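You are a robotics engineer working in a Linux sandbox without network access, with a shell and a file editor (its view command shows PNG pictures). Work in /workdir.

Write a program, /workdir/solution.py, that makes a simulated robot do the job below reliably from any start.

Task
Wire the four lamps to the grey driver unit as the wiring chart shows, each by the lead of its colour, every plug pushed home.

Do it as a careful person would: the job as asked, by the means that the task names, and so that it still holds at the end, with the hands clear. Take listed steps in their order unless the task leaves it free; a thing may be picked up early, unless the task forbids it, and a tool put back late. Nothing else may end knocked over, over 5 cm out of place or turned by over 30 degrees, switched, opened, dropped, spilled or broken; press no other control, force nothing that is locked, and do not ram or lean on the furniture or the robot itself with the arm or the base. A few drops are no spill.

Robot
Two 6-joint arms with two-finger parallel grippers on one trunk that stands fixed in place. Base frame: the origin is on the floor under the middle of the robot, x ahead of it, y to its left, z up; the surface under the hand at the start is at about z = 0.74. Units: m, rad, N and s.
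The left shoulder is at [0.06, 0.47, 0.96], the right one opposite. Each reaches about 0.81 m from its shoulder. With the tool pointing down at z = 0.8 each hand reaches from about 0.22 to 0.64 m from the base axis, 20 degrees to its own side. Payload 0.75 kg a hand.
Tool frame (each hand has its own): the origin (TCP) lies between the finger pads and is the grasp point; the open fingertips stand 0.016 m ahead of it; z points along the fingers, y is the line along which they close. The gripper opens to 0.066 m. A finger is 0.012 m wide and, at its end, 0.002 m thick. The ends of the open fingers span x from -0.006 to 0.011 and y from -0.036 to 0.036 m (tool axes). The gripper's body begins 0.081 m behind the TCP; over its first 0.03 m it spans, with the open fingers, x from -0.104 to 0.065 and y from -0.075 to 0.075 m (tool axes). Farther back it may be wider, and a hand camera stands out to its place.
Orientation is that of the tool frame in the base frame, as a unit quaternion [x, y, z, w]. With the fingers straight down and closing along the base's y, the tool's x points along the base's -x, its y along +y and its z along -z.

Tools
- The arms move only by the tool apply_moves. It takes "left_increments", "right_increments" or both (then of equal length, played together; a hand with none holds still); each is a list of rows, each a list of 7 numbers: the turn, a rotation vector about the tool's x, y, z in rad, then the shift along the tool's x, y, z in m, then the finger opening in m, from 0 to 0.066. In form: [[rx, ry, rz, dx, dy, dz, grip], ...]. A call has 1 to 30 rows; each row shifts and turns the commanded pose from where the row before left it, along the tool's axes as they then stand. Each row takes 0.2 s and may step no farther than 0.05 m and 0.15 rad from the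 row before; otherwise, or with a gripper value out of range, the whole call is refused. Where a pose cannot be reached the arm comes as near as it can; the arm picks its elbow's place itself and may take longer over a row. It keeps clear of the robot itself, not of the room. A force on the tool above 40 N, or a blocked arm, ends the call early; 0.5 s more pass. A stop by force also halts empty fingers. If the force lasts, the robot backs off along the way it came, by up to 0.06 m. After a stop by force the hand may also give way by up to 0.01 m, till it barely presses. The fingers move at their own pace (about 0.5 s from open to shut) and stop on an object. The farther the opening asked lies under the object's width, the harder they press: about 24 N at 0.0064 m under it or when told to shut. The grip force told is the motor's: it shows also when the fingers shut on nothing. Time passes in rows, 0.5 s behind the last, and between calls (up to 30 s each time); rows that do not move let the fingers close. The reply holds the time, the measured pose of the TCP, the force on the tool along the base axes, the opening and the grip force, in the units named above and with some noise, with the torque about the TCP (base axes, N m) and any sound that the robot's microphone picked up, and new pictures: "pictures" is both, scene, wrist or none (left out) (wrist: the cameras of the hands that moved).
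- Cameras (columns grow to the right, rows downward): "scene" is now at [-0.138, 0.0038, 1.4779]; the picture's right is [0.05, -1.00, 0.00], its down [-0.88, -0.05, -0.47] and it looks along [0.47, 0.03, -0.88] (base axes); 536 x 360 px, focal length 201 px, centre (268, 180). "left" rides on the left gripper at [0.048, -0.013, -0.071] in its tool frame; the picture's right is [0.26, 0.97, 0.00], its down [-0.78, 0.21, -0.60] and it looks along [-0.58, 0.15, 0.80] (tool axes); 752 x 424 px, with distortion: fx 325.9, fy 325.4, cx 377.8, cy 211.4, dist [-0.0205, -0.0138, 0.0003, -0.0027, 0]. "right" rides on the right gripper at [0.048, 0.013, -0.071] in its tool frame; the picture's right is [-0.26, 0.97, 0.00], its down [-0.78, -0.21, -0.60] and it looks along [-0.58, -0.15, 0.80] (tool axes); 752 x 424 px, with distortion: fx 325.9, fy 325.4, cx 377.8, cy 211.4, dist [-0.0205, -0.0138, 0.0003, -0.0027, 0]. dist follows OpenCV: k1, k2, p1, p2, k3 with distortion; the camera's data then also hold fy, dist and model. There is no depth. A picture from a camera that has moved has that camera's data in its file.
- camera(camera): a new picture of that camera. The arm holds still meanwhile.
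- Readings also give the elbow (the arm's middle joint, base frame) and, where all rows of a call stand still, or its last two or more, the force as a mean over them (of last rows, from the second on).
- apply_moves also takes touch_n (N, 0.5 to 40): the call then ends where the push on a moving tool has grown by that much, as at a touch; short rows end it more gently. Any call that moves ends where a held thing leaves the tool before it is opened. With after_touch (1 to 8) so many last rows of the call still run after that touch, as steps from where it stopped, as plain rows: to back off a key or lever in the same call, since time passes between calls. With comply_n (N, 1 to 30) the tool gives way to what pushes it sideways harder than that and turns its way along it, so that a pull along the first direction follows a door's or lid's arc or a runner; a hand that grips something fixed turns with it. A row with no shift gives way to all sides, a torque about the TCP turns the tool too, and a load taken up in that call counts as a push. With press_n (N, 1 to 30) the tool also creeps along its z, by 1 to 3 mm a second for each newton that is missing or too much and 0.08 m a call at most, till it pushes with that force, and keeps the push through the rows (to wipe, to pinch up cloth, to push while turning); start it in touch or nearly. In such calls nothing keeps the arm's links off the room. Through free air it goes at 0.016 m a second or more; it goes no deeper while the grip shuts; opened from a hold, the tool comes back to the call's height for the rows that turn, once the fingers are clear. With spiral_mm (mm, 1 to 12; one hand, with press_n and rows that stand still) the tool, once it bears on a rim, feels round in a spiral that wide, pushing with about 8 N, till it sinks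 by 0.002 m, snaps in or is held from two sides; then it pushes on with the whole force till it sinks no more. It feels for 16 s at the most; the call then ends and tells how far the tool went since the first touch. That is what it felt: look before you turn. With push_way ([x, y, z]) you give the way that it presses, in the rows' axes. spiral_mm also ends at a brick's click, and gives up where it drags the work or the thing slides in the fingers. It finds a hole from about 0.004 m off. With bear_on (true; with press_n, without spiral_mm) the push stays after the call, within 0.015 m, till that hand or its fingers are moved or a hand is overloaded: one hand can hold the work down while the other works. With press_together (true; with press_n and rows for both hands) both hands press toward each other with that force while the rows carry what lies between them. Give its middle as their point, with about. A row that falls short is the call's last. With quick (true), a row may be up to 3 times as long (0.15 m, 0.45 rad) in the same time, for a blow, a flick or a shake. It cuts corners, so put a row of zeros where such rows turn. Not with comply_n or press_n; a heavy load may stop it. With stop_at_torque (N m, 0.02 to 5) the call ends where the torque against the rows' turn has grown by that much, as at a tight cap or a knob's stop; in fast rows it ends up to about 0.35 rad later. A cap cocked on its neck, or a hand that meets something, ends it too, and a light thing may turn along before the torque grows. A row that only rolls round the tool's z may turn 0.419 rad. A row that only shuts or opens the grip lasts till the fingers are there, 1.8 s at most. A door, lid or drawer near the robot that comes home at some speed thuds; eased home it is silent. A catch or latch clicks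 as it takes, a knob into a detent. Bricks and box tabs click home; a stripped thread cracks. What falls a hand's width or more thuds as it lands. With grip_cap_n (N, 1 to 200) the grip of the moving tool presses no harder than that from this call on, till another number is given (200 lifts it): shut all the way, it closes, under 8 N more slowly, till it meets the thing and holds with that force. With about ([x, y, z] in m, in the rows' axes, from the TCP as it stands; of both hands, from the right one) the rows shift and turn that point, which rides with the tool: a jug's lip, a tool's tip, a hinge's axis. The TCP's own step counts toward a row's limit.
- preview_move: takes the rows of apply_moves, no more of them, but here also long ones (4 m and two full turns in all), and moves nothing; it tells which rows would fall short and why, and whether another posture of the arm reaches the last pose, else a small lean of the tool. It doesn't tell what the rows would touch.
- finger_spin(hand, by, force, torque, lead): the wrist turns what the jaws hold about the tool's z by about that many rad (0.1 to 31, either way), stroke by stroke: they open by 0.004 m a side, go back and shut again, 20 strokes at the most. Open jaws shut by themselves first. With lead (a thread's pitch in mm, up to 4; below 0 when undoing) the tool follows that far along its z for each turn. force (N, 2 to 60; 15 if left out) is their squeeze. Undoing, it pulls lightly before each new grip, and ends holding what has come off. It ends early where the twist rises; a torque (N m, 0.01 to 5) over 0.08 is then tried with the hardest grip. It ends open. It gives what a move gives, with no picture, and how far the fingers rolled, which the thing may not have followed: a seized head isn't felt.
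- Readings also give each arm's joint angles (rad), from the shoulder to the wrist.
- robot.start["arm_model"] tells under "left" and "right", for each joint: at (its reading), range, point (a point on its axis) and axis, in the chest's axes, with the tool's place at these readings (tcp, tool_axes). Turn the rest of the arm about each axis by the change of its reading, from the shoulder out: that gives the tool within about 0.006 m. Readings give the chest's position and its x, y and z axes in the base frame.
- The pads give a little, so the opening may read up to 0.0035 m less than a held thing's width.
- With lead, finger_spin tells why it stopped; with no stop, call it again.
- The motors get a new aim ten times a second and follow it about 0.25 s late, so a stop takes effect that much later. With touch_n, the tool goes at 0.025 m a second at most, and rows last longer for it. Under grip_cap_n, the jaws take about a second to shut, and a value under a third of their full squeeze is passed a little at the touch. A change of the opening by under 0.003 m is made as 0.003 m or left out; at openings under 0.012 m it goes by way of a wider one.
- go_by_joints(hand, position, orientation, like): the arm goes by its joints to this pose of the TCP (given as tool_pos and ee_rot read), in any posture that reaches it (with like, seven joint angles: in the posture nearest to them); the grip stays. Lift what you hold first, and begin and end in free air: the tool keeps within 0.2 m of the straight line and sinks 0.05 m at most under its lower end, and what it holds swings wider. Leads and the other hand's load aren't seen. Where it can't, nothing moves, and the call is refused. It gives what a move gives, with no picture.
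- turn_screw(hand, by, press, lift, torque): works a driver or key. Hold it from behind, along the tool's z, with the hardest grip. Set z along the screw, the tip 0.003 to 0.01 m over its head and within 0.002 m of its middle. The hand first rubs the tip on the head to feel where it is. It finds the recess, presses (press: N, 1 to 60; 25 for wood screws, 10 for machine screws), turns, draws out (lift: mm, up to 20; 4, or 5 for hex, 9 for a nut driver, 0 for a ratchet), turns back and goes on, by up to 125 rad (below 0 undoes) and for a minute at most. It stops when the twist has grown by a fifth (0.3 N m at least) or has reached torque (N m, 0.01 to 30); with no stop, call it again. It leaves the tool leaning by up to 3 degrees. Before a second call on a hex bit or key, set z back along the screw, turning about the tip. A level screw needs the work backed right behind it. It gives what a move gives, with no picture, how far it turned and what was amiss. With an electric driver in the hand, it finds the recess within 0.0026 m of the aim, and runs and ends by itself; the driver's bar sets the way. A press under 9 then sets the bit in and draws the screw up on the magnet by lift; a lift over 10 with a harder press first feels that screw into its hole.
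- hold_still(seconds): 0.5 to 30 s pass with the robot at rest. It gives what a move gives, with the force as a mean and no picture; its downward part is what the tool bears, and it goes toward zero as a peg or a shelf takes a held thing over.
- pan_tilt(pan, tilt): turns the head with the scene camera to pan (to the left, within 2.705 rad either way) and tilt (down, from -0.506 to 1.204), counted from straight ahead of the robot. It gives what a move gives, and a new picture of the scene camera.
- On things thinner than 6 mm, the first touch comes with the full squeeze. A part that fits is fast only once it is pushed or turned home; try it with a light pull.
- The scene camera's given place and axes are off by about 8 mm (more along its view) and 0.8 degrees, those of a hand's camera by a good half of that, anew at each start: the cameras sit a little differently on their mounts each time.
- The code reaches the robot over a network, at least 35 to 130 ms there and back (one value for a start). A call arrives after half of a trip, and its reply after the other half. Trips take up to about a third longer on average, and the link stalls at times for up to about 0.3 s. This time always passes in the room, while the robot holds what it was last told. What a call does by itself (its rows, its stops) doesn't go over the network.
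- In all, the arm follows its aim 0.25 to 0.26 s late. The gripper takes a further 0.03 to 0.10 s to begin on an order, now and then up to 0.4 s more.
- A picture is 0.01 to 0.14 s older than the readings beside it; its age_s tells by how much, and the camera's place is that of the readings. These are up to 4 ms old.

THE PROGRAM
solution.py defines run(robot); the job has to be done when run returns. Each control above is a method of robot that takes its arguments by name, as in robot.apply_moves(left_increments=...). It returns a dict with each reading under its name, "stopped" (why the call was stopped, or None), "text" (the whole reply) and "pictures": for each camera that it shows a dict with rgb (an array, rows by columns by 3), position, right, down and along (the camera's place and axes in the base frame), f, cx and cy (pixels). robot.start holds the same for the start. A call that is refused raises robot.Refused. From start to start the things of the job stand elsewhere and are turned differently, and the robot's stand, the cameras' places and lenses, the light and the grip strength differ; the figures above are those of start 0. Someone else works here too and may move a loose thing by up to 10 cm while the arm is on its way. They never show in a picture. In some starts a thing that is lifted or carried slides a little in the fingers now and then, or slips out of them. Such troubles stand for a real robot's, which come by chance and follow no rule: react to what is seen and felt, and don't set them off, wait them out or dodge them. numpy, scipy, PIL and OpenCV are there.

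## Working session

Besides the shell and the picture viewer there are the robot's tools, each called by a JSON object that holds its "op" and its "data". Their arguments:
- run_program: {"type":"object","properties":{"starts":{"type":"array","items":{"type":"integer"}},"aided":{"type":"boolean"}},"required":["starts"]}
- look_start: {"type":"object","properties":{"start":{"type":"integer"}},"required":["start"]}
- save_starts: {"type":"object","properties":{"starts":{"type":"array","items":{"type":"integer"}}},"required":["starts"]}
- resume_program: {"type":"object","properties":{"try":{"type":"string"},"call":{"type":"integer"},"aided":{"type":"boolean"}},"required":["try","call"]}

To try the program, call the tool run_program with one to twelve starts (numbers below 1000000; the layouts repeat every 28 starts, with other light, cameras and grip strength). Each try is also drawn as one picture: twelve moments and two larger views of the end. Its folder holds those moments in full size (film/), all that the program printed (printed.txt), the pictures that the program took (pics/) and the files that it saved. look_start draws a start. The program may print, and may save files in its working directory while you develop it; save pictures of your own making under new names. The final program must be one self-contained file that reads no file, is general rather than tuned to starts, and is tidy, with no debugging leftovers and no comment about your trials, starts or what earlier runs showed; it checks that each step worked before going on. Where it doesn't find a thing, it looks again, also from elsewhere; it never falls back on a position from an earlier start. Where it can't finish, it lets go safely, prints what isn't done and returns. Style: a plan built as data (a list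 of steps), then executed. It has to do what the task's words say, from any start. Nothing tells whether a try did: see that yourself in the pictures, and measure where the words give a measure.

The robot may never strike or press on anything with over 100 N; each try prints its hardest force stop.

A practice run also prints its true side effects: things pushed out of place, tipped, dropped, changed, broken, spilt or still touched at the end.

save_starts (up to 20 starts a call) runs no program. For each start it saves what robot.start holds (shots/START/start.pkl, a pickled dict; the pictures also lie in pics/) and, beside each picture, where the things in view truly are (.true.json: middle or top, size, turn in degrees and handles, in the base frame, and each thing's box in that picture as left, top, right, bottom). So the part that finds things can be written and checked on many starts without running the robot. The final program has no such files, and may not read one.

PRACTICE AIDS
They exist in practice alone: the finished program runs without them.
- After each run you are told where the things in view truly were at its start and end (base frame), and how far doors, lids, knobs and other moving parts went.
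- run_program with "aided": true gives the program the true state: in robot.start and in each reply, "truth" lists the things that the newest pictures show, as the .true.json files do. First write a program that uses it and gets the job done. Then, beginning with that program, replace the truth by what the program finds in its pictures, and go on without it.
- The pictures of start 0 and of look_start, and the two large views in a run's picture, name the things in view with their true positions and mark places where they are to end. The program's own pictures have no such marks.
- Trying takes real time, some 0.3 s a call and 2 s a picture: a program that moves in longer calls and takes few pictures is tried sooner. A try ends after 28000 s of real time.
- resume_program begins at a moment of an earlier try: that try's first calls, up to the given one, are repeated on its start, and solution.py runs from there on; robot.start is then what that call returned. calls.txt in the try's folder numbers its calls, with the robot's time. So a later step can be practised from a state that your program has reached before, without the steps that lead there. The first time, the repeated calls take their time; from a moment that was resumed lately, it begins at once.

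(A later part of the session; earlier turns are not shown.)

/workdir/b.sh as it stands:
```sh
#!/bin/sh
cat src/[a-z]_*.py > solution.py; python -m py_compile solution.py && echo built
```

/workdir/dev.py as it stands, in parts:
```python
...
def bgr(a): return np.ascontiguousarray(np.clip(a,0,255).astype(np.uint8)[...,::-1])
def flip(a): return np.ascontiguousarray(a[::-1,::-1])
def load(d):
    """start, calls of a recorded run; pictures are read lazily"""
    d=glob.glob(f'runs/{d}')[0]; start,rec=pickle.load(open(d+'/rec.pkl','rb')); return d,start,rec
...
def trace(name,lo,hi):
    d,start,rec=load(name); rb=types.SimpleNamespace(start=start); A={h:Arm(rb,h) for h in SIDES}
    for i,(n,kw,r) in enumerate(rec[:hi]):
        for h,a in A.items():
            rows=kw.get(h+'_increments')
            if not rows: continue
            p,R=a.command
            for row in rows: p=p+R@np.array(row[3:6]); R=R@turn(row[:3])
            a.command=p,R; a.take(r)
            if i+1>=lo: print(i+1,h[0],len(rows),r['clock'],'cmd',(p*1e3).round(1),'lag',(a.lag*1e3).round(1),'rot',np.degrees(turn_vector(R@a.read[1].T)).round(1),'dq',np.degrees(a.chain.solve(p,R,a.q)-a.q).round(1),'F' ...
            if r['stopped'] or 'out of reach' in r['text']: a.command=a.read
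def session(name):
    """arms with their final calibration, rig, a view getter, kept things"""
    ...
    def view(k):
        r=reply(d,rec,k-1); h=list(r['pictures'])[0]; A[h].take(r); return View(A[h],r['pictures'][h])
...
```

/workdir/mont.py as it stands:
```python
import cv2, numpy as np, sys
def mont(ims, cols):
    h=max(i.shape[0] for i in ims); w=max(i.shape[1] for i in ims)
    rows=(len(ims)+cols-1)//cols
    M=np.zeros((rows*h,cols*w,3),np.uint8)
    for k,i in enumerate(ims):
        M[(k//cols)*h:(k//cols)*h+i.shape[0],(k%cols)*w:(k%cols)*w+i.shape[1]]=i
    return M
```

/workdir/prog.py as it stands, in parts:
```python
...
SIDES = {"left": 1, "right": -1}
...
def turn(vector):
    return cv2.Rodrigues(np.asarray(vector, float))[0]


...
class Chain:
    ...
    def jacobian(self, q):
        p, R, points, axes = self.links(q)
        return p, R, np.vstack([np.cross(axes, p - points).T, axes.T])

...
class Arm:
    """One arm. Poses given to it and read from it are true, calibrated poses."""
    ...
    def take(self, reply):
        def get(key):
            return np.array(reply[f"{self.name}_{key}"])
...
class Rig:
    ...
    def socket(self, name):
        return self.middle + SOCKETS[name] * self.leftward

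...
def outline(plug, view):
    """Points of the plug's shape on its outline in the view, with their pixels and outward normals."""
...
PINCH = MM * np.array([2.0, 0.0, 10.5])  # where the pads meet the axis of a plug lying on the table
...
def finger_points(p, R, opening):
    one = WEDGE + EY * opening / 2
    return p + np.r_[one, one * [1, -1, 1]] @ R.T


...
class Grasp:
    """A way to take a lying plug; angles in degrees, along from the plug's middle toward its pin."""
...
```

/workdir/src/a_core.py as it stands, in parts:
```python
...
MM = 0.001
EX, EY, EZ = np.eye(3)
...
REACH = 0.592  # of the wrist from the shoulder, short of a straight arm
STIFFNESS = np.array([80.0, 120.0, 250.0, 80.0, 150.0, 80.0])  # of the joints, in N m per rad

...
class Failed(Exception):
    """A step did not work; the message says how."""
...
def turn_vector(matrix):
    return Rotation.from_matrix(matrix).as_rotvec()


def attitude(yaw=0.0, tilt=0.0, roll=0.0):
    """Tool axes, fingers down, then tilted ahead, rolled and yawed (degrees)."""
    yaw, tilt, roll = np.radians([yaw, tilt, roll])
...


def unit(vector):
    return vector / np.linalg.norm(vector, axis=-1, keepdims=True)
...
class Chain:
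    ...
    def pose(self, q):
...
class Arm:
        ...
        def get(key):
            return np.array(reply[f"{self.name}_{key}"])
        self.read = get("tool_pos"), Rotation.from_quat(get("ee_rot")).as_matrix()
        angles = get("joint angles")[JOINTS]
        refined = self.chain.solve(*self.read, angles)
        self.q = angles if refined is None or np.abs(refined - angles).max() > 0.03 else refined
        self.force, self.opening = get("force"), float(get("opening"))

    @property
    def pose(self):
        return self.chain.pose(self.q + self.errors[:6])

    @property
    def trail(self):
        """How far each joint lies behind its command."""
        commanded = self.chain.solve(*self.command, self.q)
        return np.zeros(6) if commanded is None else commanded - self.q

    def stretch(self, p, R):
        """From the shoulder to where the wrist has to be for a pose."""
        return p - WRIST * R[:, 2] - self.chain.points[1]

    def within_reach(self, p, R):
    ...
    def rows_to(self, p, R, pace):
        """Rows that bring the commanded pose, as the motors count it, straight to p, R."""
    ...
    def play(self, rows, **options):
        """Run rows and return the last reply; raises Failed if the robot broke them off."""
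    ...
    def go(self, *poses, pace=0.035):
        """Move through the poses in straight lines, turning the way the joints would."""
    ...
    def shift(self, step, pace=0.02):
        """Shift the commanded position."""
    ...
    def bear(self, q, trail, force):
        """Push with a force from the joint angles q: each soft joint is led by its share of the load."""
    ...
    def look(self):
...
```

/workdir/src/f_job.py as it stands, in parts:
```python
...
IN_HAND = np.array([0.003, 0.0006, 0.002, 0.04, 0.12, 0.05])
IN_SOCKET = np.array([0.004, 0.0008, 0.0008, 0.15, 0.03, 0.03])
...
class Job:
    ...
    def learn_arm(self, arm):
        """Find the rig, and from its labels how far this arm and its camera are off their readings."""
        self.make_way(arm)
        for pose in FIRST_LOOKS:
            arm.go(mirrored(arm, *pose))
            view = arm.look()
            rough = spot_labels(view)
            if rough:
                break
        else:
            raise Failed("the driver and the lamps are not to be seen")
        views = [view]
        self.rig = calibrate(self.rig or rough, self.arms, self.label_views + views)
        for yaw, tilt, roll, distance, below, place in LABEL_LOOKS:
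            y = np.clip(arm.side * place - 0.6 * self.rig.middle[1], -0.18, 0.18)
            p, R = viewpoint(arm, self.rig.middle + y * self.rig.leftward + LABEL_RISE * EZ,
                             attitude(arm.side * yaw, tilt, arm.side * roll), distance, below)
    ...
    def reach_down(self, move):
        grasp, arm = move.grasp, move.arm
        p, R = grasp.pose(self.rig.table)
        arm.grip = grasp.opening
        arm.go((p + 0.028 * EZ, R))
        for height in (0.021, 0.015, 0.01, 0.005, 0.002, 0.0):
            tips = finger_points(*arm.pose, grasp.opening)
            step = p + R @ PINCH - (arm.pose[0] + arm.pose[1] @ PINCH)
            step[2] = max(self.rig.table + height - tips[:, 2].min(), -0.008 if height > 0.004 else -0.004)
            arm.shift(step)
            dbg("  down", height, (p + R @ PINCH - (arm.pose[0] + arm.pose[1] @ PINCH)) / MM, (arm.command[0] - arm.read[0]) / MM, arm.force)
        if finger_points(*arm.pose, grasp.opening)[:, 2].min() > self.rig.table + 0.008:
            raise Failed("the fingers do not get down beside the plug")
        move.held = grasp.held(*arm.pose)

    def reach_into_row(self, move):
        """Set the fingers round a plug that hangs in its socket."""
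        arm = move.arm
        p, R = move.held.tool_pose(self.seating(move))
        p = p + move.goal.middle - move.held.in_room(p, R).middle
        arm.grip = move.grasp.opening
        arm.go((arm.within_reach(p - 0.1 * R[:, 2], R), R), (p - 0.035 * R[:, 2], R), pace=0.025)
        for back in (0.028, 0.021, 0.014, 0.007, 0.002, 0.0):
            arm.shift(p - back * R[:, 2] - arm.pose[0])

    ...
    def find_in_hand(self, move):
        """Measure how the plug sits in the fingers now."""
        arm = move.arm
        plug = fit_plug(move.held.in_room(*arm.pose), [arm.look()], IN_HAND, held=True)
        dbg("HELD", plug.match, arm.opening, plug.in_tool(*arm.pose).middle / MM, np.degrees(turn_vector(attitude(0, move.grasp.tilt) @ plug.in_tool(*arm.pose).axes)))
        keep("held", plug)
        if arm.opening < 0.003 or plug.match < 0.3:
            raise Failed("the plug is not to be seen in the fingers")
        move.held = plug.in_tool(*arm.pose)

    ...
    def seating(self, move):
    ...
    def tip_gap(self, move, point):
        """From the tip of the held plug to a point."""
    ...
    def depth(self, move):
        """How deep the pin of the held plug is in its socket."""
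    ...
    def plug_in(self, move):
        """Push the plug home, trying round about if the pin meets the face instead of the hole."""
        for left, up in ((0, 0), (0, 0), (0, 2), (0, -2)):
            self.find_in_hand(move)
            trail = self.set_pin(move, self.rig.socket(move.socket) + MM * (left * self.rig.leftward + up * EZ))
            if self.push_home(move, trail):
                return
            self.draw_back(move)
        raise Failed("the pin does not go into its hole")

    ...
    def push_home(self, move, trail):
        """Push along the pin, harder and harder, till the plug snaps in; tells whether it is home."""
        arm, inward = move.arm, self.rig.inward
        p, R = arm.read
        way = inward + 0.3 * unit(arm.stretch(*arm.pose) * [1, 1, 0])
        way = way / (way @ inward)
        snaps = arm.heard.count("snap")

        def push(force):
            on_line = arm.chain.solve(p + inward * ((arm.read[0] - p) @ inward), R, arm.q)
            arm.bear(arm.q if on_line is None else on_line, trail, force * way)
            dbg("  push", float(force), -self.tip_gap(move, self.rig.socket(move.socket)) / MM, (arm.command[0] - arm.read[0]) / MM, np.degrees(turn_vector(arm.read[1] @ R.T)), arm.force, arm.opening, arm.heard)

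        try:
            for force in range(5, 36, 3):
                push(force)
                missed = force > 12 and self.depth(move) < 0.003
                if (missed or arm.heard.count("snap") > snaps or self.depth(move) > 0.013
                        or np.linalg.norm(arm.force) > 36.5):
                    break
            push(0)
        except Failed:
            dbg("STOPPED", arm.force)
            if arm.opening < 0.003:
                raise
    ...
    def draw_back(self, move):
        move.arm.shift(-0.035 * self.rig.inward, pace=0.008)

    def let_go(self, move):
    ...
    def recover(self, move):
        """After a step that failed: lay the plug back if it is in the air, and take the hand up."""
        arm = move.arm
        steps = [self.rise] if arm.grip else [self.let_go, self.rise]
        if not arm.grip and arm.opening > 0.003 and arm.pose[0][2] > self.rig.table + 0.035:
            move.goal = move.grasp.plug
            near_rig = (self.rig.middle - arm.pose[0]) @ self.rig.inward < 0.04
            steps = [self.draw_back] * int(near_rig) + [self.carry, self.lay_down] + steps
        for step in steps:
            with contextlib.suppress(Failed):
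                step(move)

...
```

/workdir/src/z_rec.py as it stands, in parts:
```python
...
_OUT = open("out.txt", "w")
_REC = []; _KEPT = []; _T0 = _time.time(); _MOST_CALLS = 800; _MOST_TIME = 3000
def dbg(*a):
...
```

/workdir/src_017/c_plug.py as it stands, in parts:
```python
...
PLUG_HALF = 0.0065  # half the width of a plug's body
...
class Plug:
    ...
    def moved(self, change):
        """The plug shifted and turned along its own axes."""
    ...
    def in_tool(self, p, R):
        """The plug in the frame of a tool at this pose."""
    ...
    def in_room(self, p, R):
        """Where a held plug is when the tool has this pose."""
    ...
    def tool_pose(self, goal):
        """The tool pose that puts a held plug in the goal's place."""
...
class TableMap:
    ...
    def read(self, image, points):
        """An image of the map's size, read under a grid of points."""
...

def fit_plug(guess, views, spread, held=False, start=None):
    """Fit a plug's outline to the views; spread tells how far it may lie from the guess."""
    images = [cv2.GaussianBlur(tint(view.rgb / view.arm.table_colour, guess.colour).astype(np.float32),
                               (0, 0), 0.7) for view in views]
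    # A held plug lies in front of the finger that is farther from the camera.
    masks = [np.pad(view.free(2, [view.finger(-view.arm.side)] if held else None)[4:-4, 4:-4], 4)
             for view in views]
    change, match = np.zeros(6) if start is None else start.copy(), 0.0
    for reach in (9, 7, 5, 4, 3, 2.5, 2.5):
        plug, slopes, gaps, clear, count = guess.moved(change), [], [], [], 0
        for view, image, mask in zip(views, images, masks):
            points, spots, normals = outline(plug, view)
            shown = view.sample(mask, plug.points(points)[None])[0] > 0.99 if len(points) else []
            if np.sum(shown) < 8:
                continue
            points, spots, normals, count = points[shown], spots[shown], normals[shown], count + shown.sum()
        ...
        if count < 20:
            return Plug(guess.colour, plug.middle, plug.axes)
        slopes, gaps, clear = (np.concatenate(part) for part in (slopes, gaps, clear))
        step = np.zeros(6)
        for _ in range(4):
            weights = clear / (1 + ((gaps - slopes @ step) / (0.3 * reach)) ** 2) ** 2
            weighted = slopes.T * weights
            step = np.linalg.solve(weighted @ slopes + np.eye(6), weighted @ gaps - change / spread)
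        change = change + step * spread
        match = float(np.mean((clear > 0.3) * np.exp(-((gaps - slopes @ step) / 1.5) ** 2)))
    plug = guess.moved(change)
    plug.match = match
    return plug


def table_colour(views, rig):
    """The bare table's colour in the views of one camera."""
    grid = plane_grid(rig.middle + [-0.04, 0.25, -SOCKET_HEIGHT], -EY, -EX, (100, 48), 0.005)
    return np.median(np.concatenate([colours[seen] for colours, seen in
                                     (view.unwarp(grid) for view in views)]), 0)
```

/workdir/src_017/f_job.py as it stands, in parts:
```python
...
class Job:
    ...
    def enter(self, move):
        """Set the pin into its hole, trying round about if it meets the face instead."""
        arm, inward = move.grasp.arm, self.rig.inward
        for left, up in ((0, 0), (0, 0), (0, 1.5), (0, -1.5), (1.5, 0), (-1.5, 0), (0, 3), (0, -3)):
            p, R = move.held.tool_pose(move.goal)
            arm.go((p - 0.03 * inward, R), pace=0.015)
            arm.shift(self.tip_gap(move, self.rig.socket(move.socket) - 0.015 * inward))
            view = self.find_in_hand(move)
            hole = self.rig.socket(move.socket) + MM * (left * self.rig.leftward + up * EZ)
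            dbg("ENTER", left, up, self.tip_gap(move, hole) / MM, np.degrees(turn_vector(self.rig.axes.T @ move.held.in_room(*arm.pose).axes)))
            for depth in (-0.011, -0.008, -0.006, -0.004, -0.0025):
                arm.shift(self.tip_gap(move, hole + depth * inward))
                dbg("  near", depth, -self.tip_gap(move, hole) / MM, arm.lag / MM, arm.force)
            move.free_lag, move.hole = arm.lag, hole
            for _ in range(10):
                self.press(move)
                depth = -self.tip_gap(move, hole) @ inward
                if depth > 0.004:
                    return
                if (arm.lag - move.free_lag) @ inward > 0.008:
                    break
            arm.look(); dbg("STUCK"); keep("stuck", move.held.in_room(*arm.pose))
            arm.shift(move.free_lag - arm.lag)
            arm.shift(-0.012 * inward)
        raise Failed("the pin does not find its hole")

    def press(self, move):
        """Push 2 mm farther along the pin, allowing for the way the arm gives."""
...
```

```bash
cd /workdir && sed -i "s/(a.lag\*1e3)/((a.command[0]-a.read[0])*1e3)/" dev.py && cat > pushes.py <<'E'
import re,sys,glob,numpy as np
np.set_printoptions(precision=1,suppress=True,linewidth=200,floatmode='fixed',sign=' ')
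def nums(s): return np.array([float(x) for x in re.findall(r'-?\d+\.?\d*(?:e-?\d+)?',s)])
def attempts(pats):
    out=[]
    for d in sorted(sum((glob.glob('runs/'+a) for a in pats),[])):
        cur=None
        for l in open(d+'/out.txt'):
            if not l.startswith('['): continue
            w=l.split(); k=int(w[0][1:-1]); n=nums(l[l.index(w[1])+len(w[1]):])
            if w[1]=='MOVE':
                s=l.split('->')[1].split()[0]; arm='l' if ' left ' in l else 'r'; tilt=nums(l.split('tilt')[1])[0]; first=True; heard=0
            if w[1]=='HELD':
                held=n
                if cur is not None and 'after' not in cur and cur['push']: cur['after']=n
            if w[1]=='ENTER': cur=dict(d=d[5:],k=k,s=s,arm=arm,tilt=tilt,held=held,enter=n,near=[],push=[],snap=None,first=first); out.append(cur); first=False
            if w[1]=='near': cur['near'].append(n)
            if w[1]=='push':
                cur['push'].append(n)
                if l.count('snap')>heard: heard=l.count('snap'); cur['snap']=len(cur['push'])-1
            if w[1]=='STOPPED': cur['stop']=1
            if w[1]=='SEAT' and cur is not None: cur.setdefault('after',None)
    return out
if __name__=='__main__':
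    for a in attempts(sys.argv[1:]):
        if not a['push'] or not a['first']: continue
        F0=np.mean([n[7:10] for n in a['near'][2:5]],0); P=[p for p in a['push'] if p[0]>0]
        p=P[max(0,min(a['snap']-1,len(P)-1))] if a['snap'] is not None else P[-1]
        t=np.radians(a['tilt']); hx,hz=a['held'][2],a['held'][4]
        below=(hz-10.5)*np.cos(t)+(hx-2)*np.sin(t)
        print(a['d'][-2:],a['k'],a['s'],a['arm'],'snap' if a['snap'] is not None else 'STOP' if 'stop' in a else 'miss',f"low{below:4.1f} f{p[0]:3.0f}",p[1:4],'F',F0-p[10:13],'pitch %.1f'%(a['after'][6]-a['held'][6]) if a.get('after') is not None else '','%.2f'%a['enter'][-1])
E
python pushes.py '018*' | head -90
```

```text
28 78 C l snap low 5.7 f 23 [ 8.1  0.8  1.6] F [15.3 -0.8  5.6]  0.53
28 123 2 l miss low 7.0 f 35 [ 8.3  0.0  2.0] F [28.5 -3.1  6.0] pitch 5.4 0.44
28 234 4 r snap low 3.5 f 23 [ 5.6  0.4  0.1] F [14.0 -1.4  5.6]  0.45
28 278 1 l miss low 1.5 f 35 [ 7.1  0.8  2.2] F [27.9 -2.2  7.7] pitch 5.2 0.40
28 351 A l miss low 1.4 f 35 [ 8.3  0.5  0.6] F [25.1 -1.0 11.3] pitch 2.5 0.50
28 446 B l STOP low 3.4 f 29 [ 8.0 -0.2  2.0] F [ 17.3   4.4   6.3] pitch 4.6 0.53
28 532 3 r miss low 2.5 f 14 [ 2.7  0.1  0.6] F [ 5.9 -4.1  4.1] pitch -0.1 0.50
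28 634 B l STOP low 4.9 f 32 [ 8.7 -1.0  1.9] F [27.0 -0.2  3.3] pitch 3.6 0.50
28 701 3 r snap low 6.0 f 26 [ 7.6  0.4  0.7] F [ 18.7   0.8   7.4]  0.50
28 746 D l STOP low 2.0 f 20 [ 6.1  0.3  0.3] F [ 15.8   1.4   3.9] pitch 1.2 0.56
29 79 D r miss low 3.5 f 14 [ 2.6  0.7  0.6] F [ 9.2 -1.8  4.5] pitch 0.1 0.49
29 177 2 l snap low 3.7 f 20 [ 6.0  0.0  0.4] F [ 11.1   4.4   4.3]  0.52
29 220 4 r miss low 4.0 f 35 [ 6.4  1.1  1.1] F [ 26.4   2.8  11.6] pitch 3.6 0.40
29 344 A r miss low 2.1 f 14 [ 2.4  0.5  0.3] F [ 9.5 -0.0  2.0] pitch -0.1 0.53
29 408 C r miss low 3.9 f 14 [ 2.1  0.7  0.8] F [ 12.4   1.2   4.5] pitch 0.4 0.51
29 510 1 l snap low 5.7 f 29 [ 9.0  0.2  2.1] F [21.2 -2.8  9.0]  0.46
29 556 C r miss low 1.6 f 14 [ 2.2  0.6  0.9] F [ 12.2   2.5   4.3] pitch 0.5 0.54
29 665 C r snap low 2.6 f 23 [ 5.6  0.9  0.4] F [14.1 -2.3  4.8]  0.51
29 710 4 r miss low 3.6 f 35 [ 7.5  1.0  2.7] F [ 24.2   0.7   6.3] pitch 6.2 0.39
30 74 C l snap low 5.0 f 23 [ 5.6  0.1  0.5] F [ 15.5   3.1   5.7]  0.52
30 118 4 r snap low 3.2 f 26 [ 8.9 -1.3 -0.2] F [ 17.2   0.7  10.7]  0.49
30 164 3 r snap low 5.7 f 20 [ 6.2 -1.0 -0.5] F [11.8 -5.3  3.5]  0.54
30 207 1 l miss low 2.6 f 14 [ 3.0  0.0  1.0] F [ 8.7  0.1  5.1] pitch 0.6 0.38
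30 298 2 l miss low 3.0 f 35 [ 6.6  0.4  1.4] F [ 25.8   2.5   7.4] pitch 3.0 0.42
30 420 D l snap low 2.8 f 17 [ 5.9  0.3 -0.2] F [15.0 -0.6  1.8]  0.55
30 463 B l snap low 5.2 f 26 [ 8.4  0.4  0.5] F [ 17.2   0.1   9.0]  0.49
30 509 A l miss low 3.4 f 35 [ 8.1 -0.5  1.6] F [27.5 -1.1  6.1] pitch 3.4 0.47
31 78 1 l miss low 3.4 f 35 [ 8.8  0.2  1.4] F [26.8 -1.5  8.1] pitch 4.8 0.41
31 135 C l STOP low 2.6 f 26 [ 5.1 -0.2  0.7] F [20.8 -2.8  6.2] pitch 3.2 0.54
31 202 D l miss low 3.0 f 14 [ 2.6 -0.3  0.3] F [10.9 -0.0  5.1] pitch 0.3 0.57
31 307 3 r miss low 9.6 f 29 [16.9 -1.6 10.0] F [ 24.7   4.1   0.2] pitch 8.7 0.48
31 354 3 r snap low 3.7 f 26 [ 8.3 -0.7  0.5] F [15.9 -3.8  7.3]  0.50
31 399 B l STOP low 3.3 f 29 [ 7.2 -0.4  0.5] F [21.4 -3.3  8.1] pitch 2.5 0.54
31 491 1 l miss low 3.2 f 35 [ 9.0  0.1  2.9] F [25.3 -0.6  3.5] pitch 6.2 0.41
31 614 2 l miss low 5.4 f 35 [ 8.0 -0.4  1.1] F [24.9 -0.7  7.4] pitch 4.8 0.46
31 733 4 r miss low 3.8 f 14 [ 2.1 -0.9  0.9] F [ 5.6 -3.9  5.6] pitch 0.2 0.45
32 78 1 l miss low 2.8 f 35 [ 6.2 -0.3  2.9] F [23.6 -0.5  6.4] pitch 5.1 0.41
32 160 2 l miss low 3.3 f 35 [ 8.1 -0.1  2.7] F [25.7 -0.9  7.1] pitch 4.3 0.45
32 217 A l snap low 4.9 f 26 [ 8.3 -0.3  2.3] F [17.5 -1.1  7.0]  0.50
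32 263 C l snap low 5.9 f 20 [ 5.4 -0.7  1.2] F [ 12.5   4.0   3.2]  0.53
32 307 2 l miss low 4.7 f 35 [ 7.1 -0.4  2.7] F [26.5 -1.7  8.1] pitch 4.7 0.46
32 413 4 r miss low 8.0 f 35 [ 7.9 -0.9  1.8] F [21.5 -4.8  4.6] pitch 6.5 0.45
32 523 B l snap low 5.6 f 26 [ 7.7 -0.4  2.0] F [18.6 -0.4  6.8]  0.53
32 569 1 l miss low 3.9 f 35 [ 7.5 -0.7  5.1] F [26.6 -1.3  3.2] pitch 5.6 0.40
32 686 2 l miss low 0.1 f 32 [ 7.4 -0.6  3.0] F [27.6 -3.4  6.5] pitch 5.2 0.47
33 78 A l miss low 2.7 f 35 [ 9.0 -1.7  1.6] F [27.8 -3.1 13.0] pitch 6.8 0.51
33 150 2 l miss low 2.5 f 35 [ 6.9 -0.9  1.0] F [25.1 -1.1  8.6] pitch 4.6 0.46
33 263 4 r miss low 6.3 f 35 [ 6.9  0.5  2.1] F [ 27.3   0.2   8.4] pitch 6.4 0.47
33 375 1 l miss low 9.4 f 35 [16.0 -0.8  6.9] F [20.7 -0.8  9.5] pitch 2.4 0.41
33 461 3 r miss low 5.0 f 35 [ 7.4  0.6  0.6] F [ 28.1   1.9   7.3] pitch 3.2 0.50
33 533 D l miss low 8.7 f 14 [ 2.6 -0.6 -0.1] F [-1.6 15.7  5.7] pitch 1.2 0.56
33 684 3 r miss low-2.5 f 14 [ 1.8  0.3 -0.1] F [ 10.0   0.3   2.6] pitch 0.0 0.47
34 78 A l miss low 1.4 f 14 [ 2.5  0.5  1.1] F [10.8 -1.1  4.8] pitch 1.3 0.50
34 162 B l miss low 3.4 f 14 [ 2.6 -0.0  0.3] F [ 9.5  0.4  5.0] pitch -1.2 0.53
34 226 2 l miss low 3.9 f 35 [ 7.8  0.3  3.4] F [27.9 -0.9  5.1] pitch 8.7 0.45
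34 294 3 r STOP low 3.6 f 32 [ 8.3  0.9  0.8] F [ 21.4   1.1  10.0] pitch 4.0 0.51
34 350 4 r miss low 3.1 f 35 [ 7.1  1.2  0.9] F [20.6 -2.0 11.2] pitch 1.4 0.46
34 459 D r miss low 3.9 f 14 [ 2.4  0.7  0.7] F [ 4.7 -5.3  5.5] pitch -0.1 0.53
34 521 3 r miss low 4.4 f 29 [ 7.8  0.9  4.0] F [ 27.4   6.4   2.6] pitch 9.1 0.50
34 637 C l snap low 6.0 f 20 [ 5.2  0.1  0.5] F [ 16.1   0.2   3.8]  0.53
34 681 1 l miss low 6.4 f 35 [ 8.3  0.2  4.0] F [29.0 -2.8  5.8] pitch 9.1 0.40
35 72 2 l miss low 3.6 f 35 [ 7.5  0.6  2.3] F [26.8 -3.0  7.6] pitch 4.6 0.38
35 145 A l miss low 2.7 f 14 [ 2.9  0.2  1.1] F [ 7.5  0.2  5.2] pitch 0.2 0.43
35 249 D l miss low 3.5 f 14 [ 3.0  0.4  0.6] F [ 7.2  2.4  6.1] pitch 0.4 0.50
35 312 3 r STOP low10.9 f 26 [ 6.1 -0.6  2.0] F [11.7 -9.5  0.6] pitch 7.6 0.54
35 401 3 l STOP low 3.1 f 26 [ 9.4  1.7  0.9] F [19.4 -0.5  9.5]  0.52
35 446 C l snap low 8.2 f 26 [ 8.0  0.9  1.1] F [20.4 -0.8  5.8]  0.47
35 520 4 l snap low 5.1 f 17 [ 7.6  0.5 -0.2] F [ 10.0   5.5   3.3]  0.56
35 563 B l snap low 0.5 f 35 [ 9.0  1.2  1.0] F [ 22.2   0.2  13.8]  0.44
35 634 1 l miss low 8.3 f 35 [16.9 -0.5 12.5] F [27.4 -2.0  1.7] pitch 3.0 0.37
35 708 1 l miss low 3.0 f 14 [ 1.5  0.0  1.0] F [ 7.2 -1.0  7.3] pitch -0.3 0.38
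```

```bash
cd /workdir && cat > t21.py <<'E'
from dev import *
from pushes import attempts
import collections
AT=attempts(['018*']); by=collections.defaultdict(list)
for a in AT: by[a['d']].append(a)
OUT=[]
for name,ats in by.items():
    d,start,rec=load(name); rb=types.SimpleNamespace(start=start); A={h:Arm(rb,h) for h in SIDES}; D={}
    for i,(n,kw,r) in enumerate(rec):
        for h,a in A.items():
            rows=kw.get(h+'_increments')
            if not rows: continue
            p,R=a.command
            for row in rows: p=p+R@np.array(row[3:6]); R=R@turn(row[:3])
            a.command=p,R; a.take(r)
            if r['stopped'] or 'out of reach' in r['text']: a.command=a.read; continue
            if len(rows)<4: D[i+1]=(a.trail,a.q,a.chain.jacobian(a.q)[2],np.r_[r[h+'_force'],r[h+'_torque']])
    X=[];Y=[]
    for a in ats:
        k=a['k']; n=len([p for p in a['push'] if p[0]>0])
        if not all(k+j in D for j in range(1,8+n)) or n<3: continue
        t0=np.mean([D[k+j][0] for j in (3,4,5)],0); tau0=np.mean([D[k+j][2].T@D[k+j][3] for j in (3,4,5)],0)
        for j in range(8,8+n):
            t,q,J,F=D[k+j]; X.append(t-t0); Y.append(-(J.T@F-tau0))
        OUT.append((name,a,[D[k+j] for j in range(1,8+n)]))
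    X=np.array(X);Y=np.array(Y)
    K=(X*Y).sum(0)/(X*X).sum(0); print(name,len(X),K.round(0),(Y-X*K).std(0).round(2),np.sqrt((Y**2).mean(0)).round(1))
pickle.dump(OUT,open('P.pkl','wb'))
E
python t21.py
```

```text
018_start28 161 [  77.0  217.0  223.0   47.0   89.0    3.0] [ 0.5  0.9  1.4  0.3  0.7  0.1] [ 4.7  4.1  4.9  1.6  1.1  0.1]
018_start29 175 [  78.0  207.0  222.0   43.0   92.0    4.0] [ 0.5  1.0  1.1  0.4  0.7  0.1] [ 3.7  4.3  5.3  1.3  1.2  0.1]
018_start30 152 [  78.0  214.0  212.0   51.0   79.0    6.0] [ 0.5  0.9  1.5  0.3  0.5  0.1] [ 4.5  4.7  5.7  1.6  0.9  0.1]
018_start31 195 [  78.0  218.0  212.0   50.0   85.0    6.0] [ 0.6  1.1  1.5  0.4  0.8  0.1] [ 4.7  4.5  5.2  1.6  1.3  0.1]
018_start32 193 [  76.0  212.0  230.0   45.0   88.0    4.0] [ 0.4  0.9  1.2  0.4  0.5  0.1] [ 4.4  4.5  5.8  1.6  1.2  0.1]
018_start33 164 [  78.0  220.0  229.0   53.0  108.0    6.0] [ 0.5  1.1  1.5  0.3  0.8  0.1] [ 4.9  4.9  5.6  1.8  1.4  0.1]
018_start34 165 [  76.0  221.0  223.0   50.0   93.0    5.0] [ 0.4  1.0  1.3  0.3  0.6  0.1] [ 4.6  4.4  5.0  1.7  1.0  0.1]
018_start35 167 [ 75.0 211.0 211.0  35.0  87.0  -0.0] [ 0.5  1.2  1.6  0.5  0.7  0.1] [ 3.9  4.1  5.4  1.2  1.8  0.1]
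```

```bash
cd /workdir && cat > show.py <<'E'
import sys,glob
d=glob.glob('runs/'+sys.argv[1])[0]; lo,hi=int(sys.argv[2]),int(sys.argv[3]); skip=sys.argv[4:] 
for l in open(d+'/out.txt'):
    if l.startswith('[') and lo<=int(l[1:l.index(']')])<=hi and l.split()[1] not in skip: print(l.rstrip()[:200])
E
python show.py 018_start28 407 420 FITS; python show.py 018_start28 485 502 FITS; python show.py 018_start35 595 632 FITS | grep -v near;  python show.py 018_start33 414 432 FITS; python show.py 018_start33 599 650 FITS down
```

```text
[407] MOVE yellow [0.4639 0.2996 0.7449] 79 left tilt 20 roll -24 twist 0 along 0.0 open 0.027 -> B [0.4874 0.0573 0.7804] [0. 0. 0.] cost 3.022 3.223
[410] HOVER 0.959 [ 0.2564  0.6384 -0.4321] 0.479
[412]   down 0.021 [ -0.1   1.8 -24.1] [-3.4  7.7 -4.1] [ 0.4 -0.6  3.1]
[413]   down 0.015 [  0.8  -0.1 -16.8] [-2.6  7.5 -4.9] [ 1.9 -1.6  3.7]
[414]   down 0.01 [ 1.5 -0.8 -9.8] [-1.2  6.6 -4.7] [ 0.  -0.7  3.9]
[415]   down 0.005 [ 2.3 -2.4 -3.3] [ 1.1  4.2 -2.9] [-4.   1.4  4.7]
[416]   down 0.002 [ 1.7 -2.  -0.6] [ 2.7  2.2 -1.6] [-6.   4.1  3.7]
[417]   down 0.0 [-0.8239 -0.2756 -0.2661] [ 1.9  2.  -1.9] [-5.7  4.6  3.3]
[418] GRIP 0.0
[418] FAILED the fingers do not hold the plug alone
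[485] MOVE yellow [ 0.392  -0.08    0.7451] -92 right tilt 20 roll 0 twist 15 along 0.0 open 0.027 -> 3 [ 0.4885 -0.0907  0.7804] [0. 0. 0.] cost 3.456 3.645
[487] HOVER 0.856 [-1.  -5.8  0.8] -1.867
[489]   down 0.021 [  2.7   0.3 -22.1] [ 8.4 -1.   7.5] [-3.6 -3.7 -1.7]
[490]   down 0.015 [ -2.2  -2.3 -25.6] [ 6.3 -3.2 -2.7] [ -9.4 -10.9   2.9]
[491]   down 0.01 [ -3.3  -3.7 -20.5] [ 3.1 -6.7 -5.6] [1.1 2.4 2.5]
[492]   down 0.005 [ 0.3  1.5 -9.5] [ 3.3 -5.3 -2.6] [3.7 3.8 1.3]
[493]   down 0.002 [ 0.8  2.5 -7.1] [ 4.1 -2.9 -4.2] [-6.4 -7.7  3.2]
[494]   down 0.0 [-0.3  1.  -2.3] [ 3.8 -1.9 -3.4] [ -9.3 -11.9   3.5]
[495] GRIP 0.012
[497] HELD 0.981 0.012 [ 8.2 -0.   8.2] [ 1.2 -9.2  1. ]
[497] FAILED the plug cannot be brought to its socket as it is held
[595] MOVE blue [0.2173 0.2576 0.7477] 105 left tilt 20 roll 24 twist 0 along 0.0 open 0.027 -> 1 [0.4808 0.341  0.7807] [0. 0. 0.] cost 2.733 2.733
[598] HOVER 0.98 [ 1.7 -1.2 -0.5] 0.497
[600]   down 0.021 [ -1.9   0.4 -25.2] [-4.3  1.6 -5.5] [ 2.4 -1.2  2.7]
[601]   down 0.015 [ -0.9  -0.1 -16.9] [-5.4  1.4 -5.1] [ 1.9 -1.7  2.5]
[602]   down 0.01 [ -0.2  -0.2 -10.1] [-5.8  1.1 -5.3] [ 1.5 -0.8  3.5]
[603]   down 0.005 [ 0.  -0.3 -5.5] [-5.8  0.8 -6. ] [ 1.5 -1.8  3.7]
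[604]   down 0.002 [ 0.7 -0.7 -1.8] [-5.2  0.1 -5.9] [0.3 0.1 3.3]
[605]   down 0.0 [ 2.2 -2.   1.5] [-3.1 -1.9 -4.4] [-2.7  6.   4.2]
[606] GRIP 0.014
[606] FAILED the fingers do not hold the plug alone
[609] HEARD
[618] MOVE blue [0.2141 0.2569 0.7479] 104 left tilt 20 roll 24 twist 0 along -0.009 open 0.027 -> 1 [0.4808 0.341  0.7807] [0. 0. 0.] cost 4.132 4.132
[621] HOVER 0.977 [ 1.5 -1.8 -0.5] 0.754
[623]   down 0.021 [ -1.5   1.9 -24.7] [-3.2  4.6 -4.7] [ 1.8 -3.4  2.1]
[624]   down 0.015 [  0.1  -0.1 -16.9] [-3.2  4.4 -4.9] [ 1.4 -1.9  3. ]
[625]   down 0.01 [ 1.2 -1.  -9.1] [-2.2  3.4 -4.1] [-1.4  0.5  3.5]
[626]   down 0.005 [ 2.3 -2.1 -4.7] [ 0.   1.3 -3.8] [-3.6  2.3  3.9]
[627]   down 0.002 [ 0.  -1.5 -2.4] [-0.  -0.1 -4.2] [-5.3  3.6  3.2]
[628]   down 0.0 [-1.1 -0.7  0.2] [-1.2 -0.9 -4.1] [-4.7  3.9  3.8]
[629] GRIP 0.012
[631] HELD 0.944 0.012 [-5.6 -0.7 21.9] [-1.4 -0.2 -0. ]
[414] MOVE yellow [0.4522 0.156  0.7429] 89 left tilt 30 roll -12 twist 0 along -0.005 open 0.027 -> B [0.4901 0.05   0.7779] [ 0.  0. -0.] cost 2.59 2.734
[417] HOVER 0.979 [-0.9 -0.7 -1. ] 0.787
[419]   down 0.021 [  0.6  -1.2 -19.2] [ 5.1  1.5 16. ] [ 3.9 -5.5 -5.4]
[420]   down 0.015 [  0.2  -0.6 -20.2] [ 5.3  0.8 10.7] [-4.5  3.6 -1. ]
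[421]   down 0.01 [ -2.1   1.8 -19.6] [3.3 2.5 3.3] [-8.9  8.9  2.7]
[422]   down 0.005 [ -2.8   3.1 -15.5] [ 0.5  5.4 -0.6] [ 0.  -1.5  2.6]
[423]   down 0.002 [ 0.4 -0.8 -8.2] [0.9 4.7 2.7] [ 3.4 -3.   0.6]
[424]   down 0.0 [ 1.1 -1.8 -4.5] [1.9 3.  2.3] [-5.4  5.9  3.1]
[425] GRIP 0.012
[427] HELD 0.068 0.012 [ 5.3  5.  22.6] [ 0.4 -1.   1.1]
[427] FAILED the plug is not to be seen in the fingers
[599] MOVE red [ 0.3998 -0.0813  0.7427] -55 left tilt 30 roll 0 twist 0 along 0.0 open 0.021 -> A [0.4901 0.086  0.7779] [ 0.  0. -0.] cost 2.315 2.403
[602] HOVER 0.769 [-1.5  0.5  0.3] -0.951
[610] GRIP 0.012
[612] HELD 0.718 0.012 [ 3.7 -0.1 13.2] [ 0.9385  0.5426 -0.573 ]
[615] HELD 0.195 0.012 [ 3.3 -4.2 11.3] [ 0.9  9.1 -2.8]
[615] FAILED the plug is not to be seen in the fingers
[623] HEARD
[625] SEAT A 0.075 [-4.3 -0.3 -0.1] [24.6  0.  -0.2]
[634] MOVE red [ 0.4042 -0.0703  0.7426] -52 left tilt 30 roll 0 twist 0 along 0.0 open 0.027 -> A [0.4901 0.086  0.7779] [ 0.  0. -0.] cost 3.259 3.307
[637] HOVER 0.983 [-0.9227 -0.3843  0.0628] -0.618
[645] GRIP 0.012
[647] HELD 0.4 0.003 [ 4.  -2.2 19.6] [-0.   8.8  5.8]
[647] FAILED the plug is not to be seen in the fingers
[650] HEARD heard: pop
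```

```bash
cd /workdir && cat > pic.py <<'E'
# pic.py run:k[,k..] ...  -> v/a.png : the pictures of those calls, turned upright, with kept plug outlines
from dev import *
ims=[]
for a in sys.argv[1:]:
    name,_,sel=a.partition(':'); A,rig,view,kept=session(name)
    for k in map(int,sel.split(',')):
        v=view(k); im=bgr(v.rgb*1.2)
        for kk,t,x in kept:
            if kk==k and isinstance(x,Plug):
                for p in outline(x,v)[1]: cv2.circle(im,tuple(np.round(p).astype(int).tolist()),0,(255,255,255),-1)
        im=flip(im)[:,96:-96].copy(); cv2.putText(im,f'{name[-2:]} {k}',(3,15),0,0.5,(0,255,255),1); ims.append(im)
cv2.imwrite('v/a.png',mont(ims,3 if len(ims)>4 else 2))
E
python pic.py 018_start28:409,501 018_start35:597 018_start33:416,427,612 2>&1 | tail -3; grep -n "HELD\|HOVER" runs/018_start33/out.txt | grep "\[4[12]\|\[6[0-4]" | cut -c1-100
```

```text
    r=reply(d,rec,k-1); h=list(r['pictures'])[0]; A[h].take(r); return View(A[h],r['pictures'][h])
                          ~~~~~~~~~~~~~~~~~~~^^^
IndexError: list index out of range
309:[417] HOVER 0.979 [-0.9 -0.7 -1. ] 0.787
317:[427] HELD 0.068 0.012 [ 5.3  5.  22.6] [ 0.4 -1.   1.1]
445:[602] HOVER 0.769 [-1.5  0.5  0.3] -0.951
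453:[612] HELD 0.718 0.012 [ 3.7 -0.1 13.2] [ 0.9385  0.5426 -0.573 ]
454:[615] HELD 0.195 0.012 [ 3.3 -4.2 11.3] [ 0.9  9.1 -2.8]
463:[637] HOVER 0.983 [-0.9227 -0.3843  0.0628] -0.618
471:[647] HELD 0.4 0.003 [ 4.  -2.2 19.6] [-0.   8.8  5.8]
```

```bash
cd /workdir && python pic.py 018_start28:410,497 018_start33:427,612,615,647 2>&1 | tail -3
```

```text
(no output)
```

View /workdir/v/a.png

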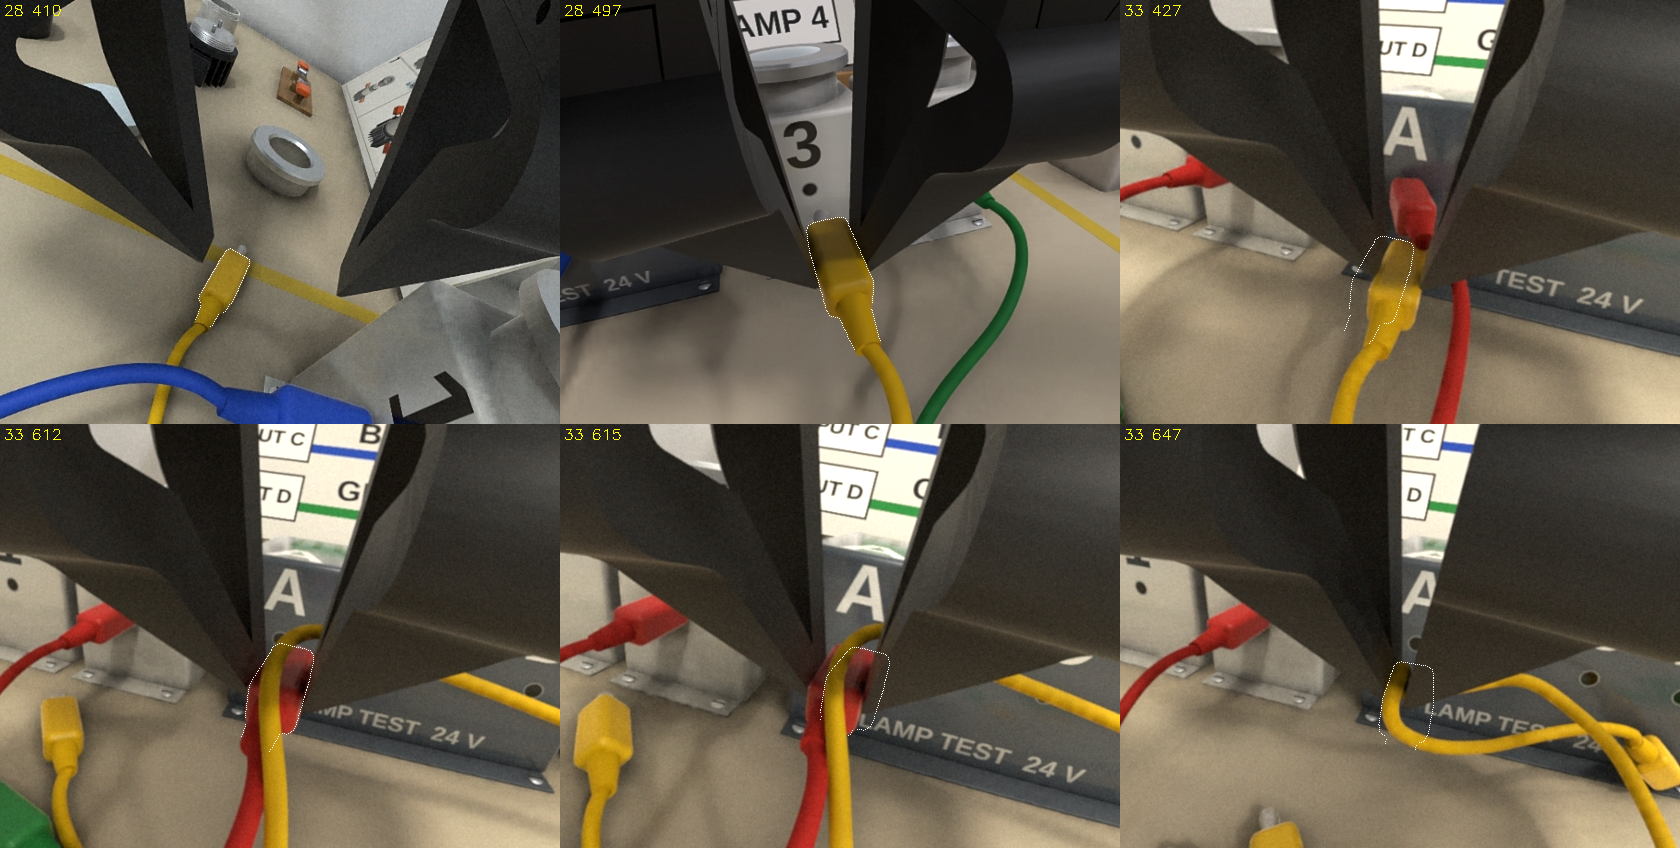

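```bash
cd /workdir && python - <<'E'
def sub(f,a,b):
    s=open(f).read(); assert s.count(a)==1,(f,a,s.count(a)); open(f,'w').write(s.replace(a,b))
def between(f,a,b,new):
    s=open(f).read(); i=s.index(a); j=s.index(b,i); open(f,'w').write(s[:i]+new+s[j:])
sub('src/a_core.py','[80.0, 120.0, 250.0, 80.0, 150.0, 80.0]','[78.0, 215.0, 220.0, 47.0, 90.0, 47.0]')
sub('src/a_core.py','''    @property
    def trail(self):''','''    @property
    def lag(self):
        """How far the commanded position lies ahead of the tool."""
        return self.command[0] - self.read[0]

    @property
    def trail(self):''')
sub('src/c_plug.py','        change = change + step * spread\n','        change = np.clip(change + step * spread, -3.5 * spread, 3.5 * spread)\n')
sub('src/c_plug.py','held=False, start=None):','held=False):')
sub('src/c_plug.py','np.zeros(6) if start is None else start.copy(), 0.0','np.zeros(6), 0.0')
sub('src/c_plug.py','''def table_colour(views, rig):''','''def best_fit(guess, views, spread, changes, held=False):
    """The best fit from a guess and, unless that fit is good, from changes of the guess."""
    best = fit_plug(guess, views, spread, held)
    for change in changes:
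        if best.match < 0.85:
            best = max(best, fit_plug(guess.moved(np.array(change)), views, spread, held), key=lambda plug: plug.match)
    return best


def table_colour(views, rig):''')
f='src/f_job.py'
between(f,'        for height in (0.021, 0.015, 0.01, 0.005, 0.002, 0.0):','        move.held = grasp.held(*arm.pose)','''        for _ in range(10):
            height = finger_points(*arm.pose, grasp.opening)[:, 2].min() - self.rig.table
            if height < 0.0 or arm.lag[2] < -0.0095:
                break
            step = p + R @ PINCH - (arm.pose[0] + arm.pose[1] @ PINCH)
            step[2] = -min(0.0025 + 0.45 * height, 0.007) - np.clip(arm.lag[2], 0.0, height / 2)
            arm.shift(step)
            dbg("  down", height, (p + R @ PINCH - (arm.pose[0] + arm.pose[1] @ PINCH)) / MM, arm.lag / MM, arm.force)
        if height > 0.006:
            raise Failed("the fingers do not get down beside the plug")
        if grasp.roll:
            arm.shift(-EZ * abs(R[2, 1]) * (grasp.opening / 2 - PLUG_HALF))
''')
sub(f,'''        plug = fit_plug(move.held.in_room(*arm.pose), [arm.look()], IN_HAND, held=True)
''','''        plug = best_fit(move.held.in_room(*arm.pose), [arm.look()], IN_HAND,
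                        [(ahead, 0, up, 0, pitch, 0) for pitch in (0, -0.3, 0.3)
                         for ahead, up in ((0, -0.004), (0, 0.003), (0.005, 0), (-0.005, 0))], held=True)
''')
sub(f,'''        view = arm.look()
        plug = max((fit_plug(home.moved(np.array([-out, 0, 0, spin, 0, 0])), [view], IN_SOCKET)
                    for out in (0.0, 0.006) for spin in (0.0, 0.4, -0.4)), key=lambda plug: plug.match)
''','''        plug = best_fit(home, [arm.look()], IN_SOCKET,
                        [(-out, 0, 0, spin, 0, 0) for out in (0.0, 0.006) for spin in (0.0, 0.4, -0.4)])
''')
sub(f,'((0, 0), (0, 0), (0, 2), (0, -2)):','((0, 0), (0, 0), (0, -1.5), (0, 1.5)):')
sub(f,'''        p, R = move.held.tool_pose(self.seating(move))
        arm.go((p - 0.036''','''        move.goal = self.seating(move)
        p, R = move.held.tool_pose(move.goal)
        arm.go((p - 0.036''')
between(f,'        p, R = arm.read\n        way = inward','        snaps = ','''        p, R = arm.read
        down, radial, seen = _RNG.choice([0.05, 0.2, 0.35]), _RNG.choice([0.1, 0.3, 0.55]), _RNG.choice([0, 1])
        if seen:
            gap = self.tip_gap(move, self.rig.socket(move.socket))
            p = p + gap - (gap @ inward) * inward
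        dbg("PARAM", float(down), float(radial), int(seen))
        way = inward + radial * unit(arm.stretch(*arm.pose) * [1, 1, 0])
        way = way / (way @ inward) - down * EZ
''')
sub(f,'missed = force > 12 and self.depth(move) < 0.003','missed = force > 15 and self.depth(move) < 0.0018')
sub(f,'''        move.arm.shift(-0.035 * self.rig.inward, pace=0.008)
''','''        """Pull the pin straight out, and the hand back from the rig."""
        arm, inward, R = move.arm, self.rig.inward, move.arm.read[1]
        way = unit(inward + 0.5 * unit(arm.stretch(*arm.pose) * [1, 1, 0]))
        for force in (10, 15, 20, 25):
            if self.depth(move) > 0.0025:
                arm.bear(arm.q, np.zeros(6), -force * way)
                dbg("  pull", float(force), -self.tip_gap(move, self.rig.socket(move.socket)) / MM, arm.force, arm.heard)
        arm.play(arm.rows_to(arm.read[0] + self.tip_gap(move, self.rig.socket(move.socket) - 0.035 * inward), R, 0.01))
''')
sub('src/z_rec.py','_REC = []; _KEPT','_RNG = np.random.default_rng(); _REC = []; _KEPT')
sub('src/z_rec.py','_MOST_CALLS = 800','_MOST_CALLS = 700')
E
./b.sh; cat > t22.py <<'E'
from dev import *
import time
A,rig,view,kept=session('018_start33')
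for k,prev in ((427,None),(615,612),(612,None)):
    v=view(k); arm=v.arm
    if prev: x=[x for kk,t,x in kept if kk==prev and t=='held'][0]; vp=view(prev); held=x.in_tool(vp.tcp,vp.tool)
    else:
        x=[x for kk,t,x in kept if kk<k and t=='hover'][-1]; d,start,rec=load('018_start33'); arm.take(rec[k-3][2]); held=Grasp(arm,x,30,0,0,0,0,0).held(*arm.pose)
    t=time.time(); plug=best_fit(held.in_room(v.tcp,v.tool),[v],IN_HAND,[(ahead, 0, up, 0, pitch, 0) for pitch in (0, -0.3, 0.3) for ahead, up in ((0, -0.004), (0, 0.003), (0.005, 0), (-0.005, 0))], held=True)
    print(k,held.middle/MM,plug.match,plug.in_tool(v.tcp,v.tool).middle/MM,np.degrees(turn_vector(attitude(0,30) @ plug.in_tool(v.tcp,v.tool).axes)),time.time()-t)
E
python t22.py
```

```text
built
427 [ 4.985  0.    22.361] 0.900374522921229 [ 5.343  0.045 23.025] [ 1.122 -2.963  0.839] 0.11803150177001953
615 [ 3.729 -0.083 13.225] 0.6920582816604257 [ 4.01  -0.234 12.792] [ 1.668  0.933 -0.672] 0.6351792812347412
612 [ 1.814  0.    14.768] 0.7342406898920424 [ 4.037 -0.193 12.445] [ 1.931  1.729 -0.28 ] 0.49731016159057617
```

```bash
cd /workdir && python - <<'E'
def sub(f,a,b):
    s=open(f).read(); assert s.count(a)==1,(f,a,s.count(a)); open(f,'w').write(s.replace(a,b))
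f='src/f_job.py'
sub(f,'''            near_rig = (self.rig.middle - arm.pose[0]) @ self.rig.inward < 0.04
            steps = [self.draw_back] * int(near_rig) + [self.carry, self.lay_down] + steps
''','''            steps = [self.carry, self.lay_down] + steps
            if move.socket and np.linalg.norm(self.tip_gap(move, self.rig.socket(move.socket))) < 0.025:
                steps = [self.draw_back] + steps
''')
E
./b.sh
```

```text
built
```

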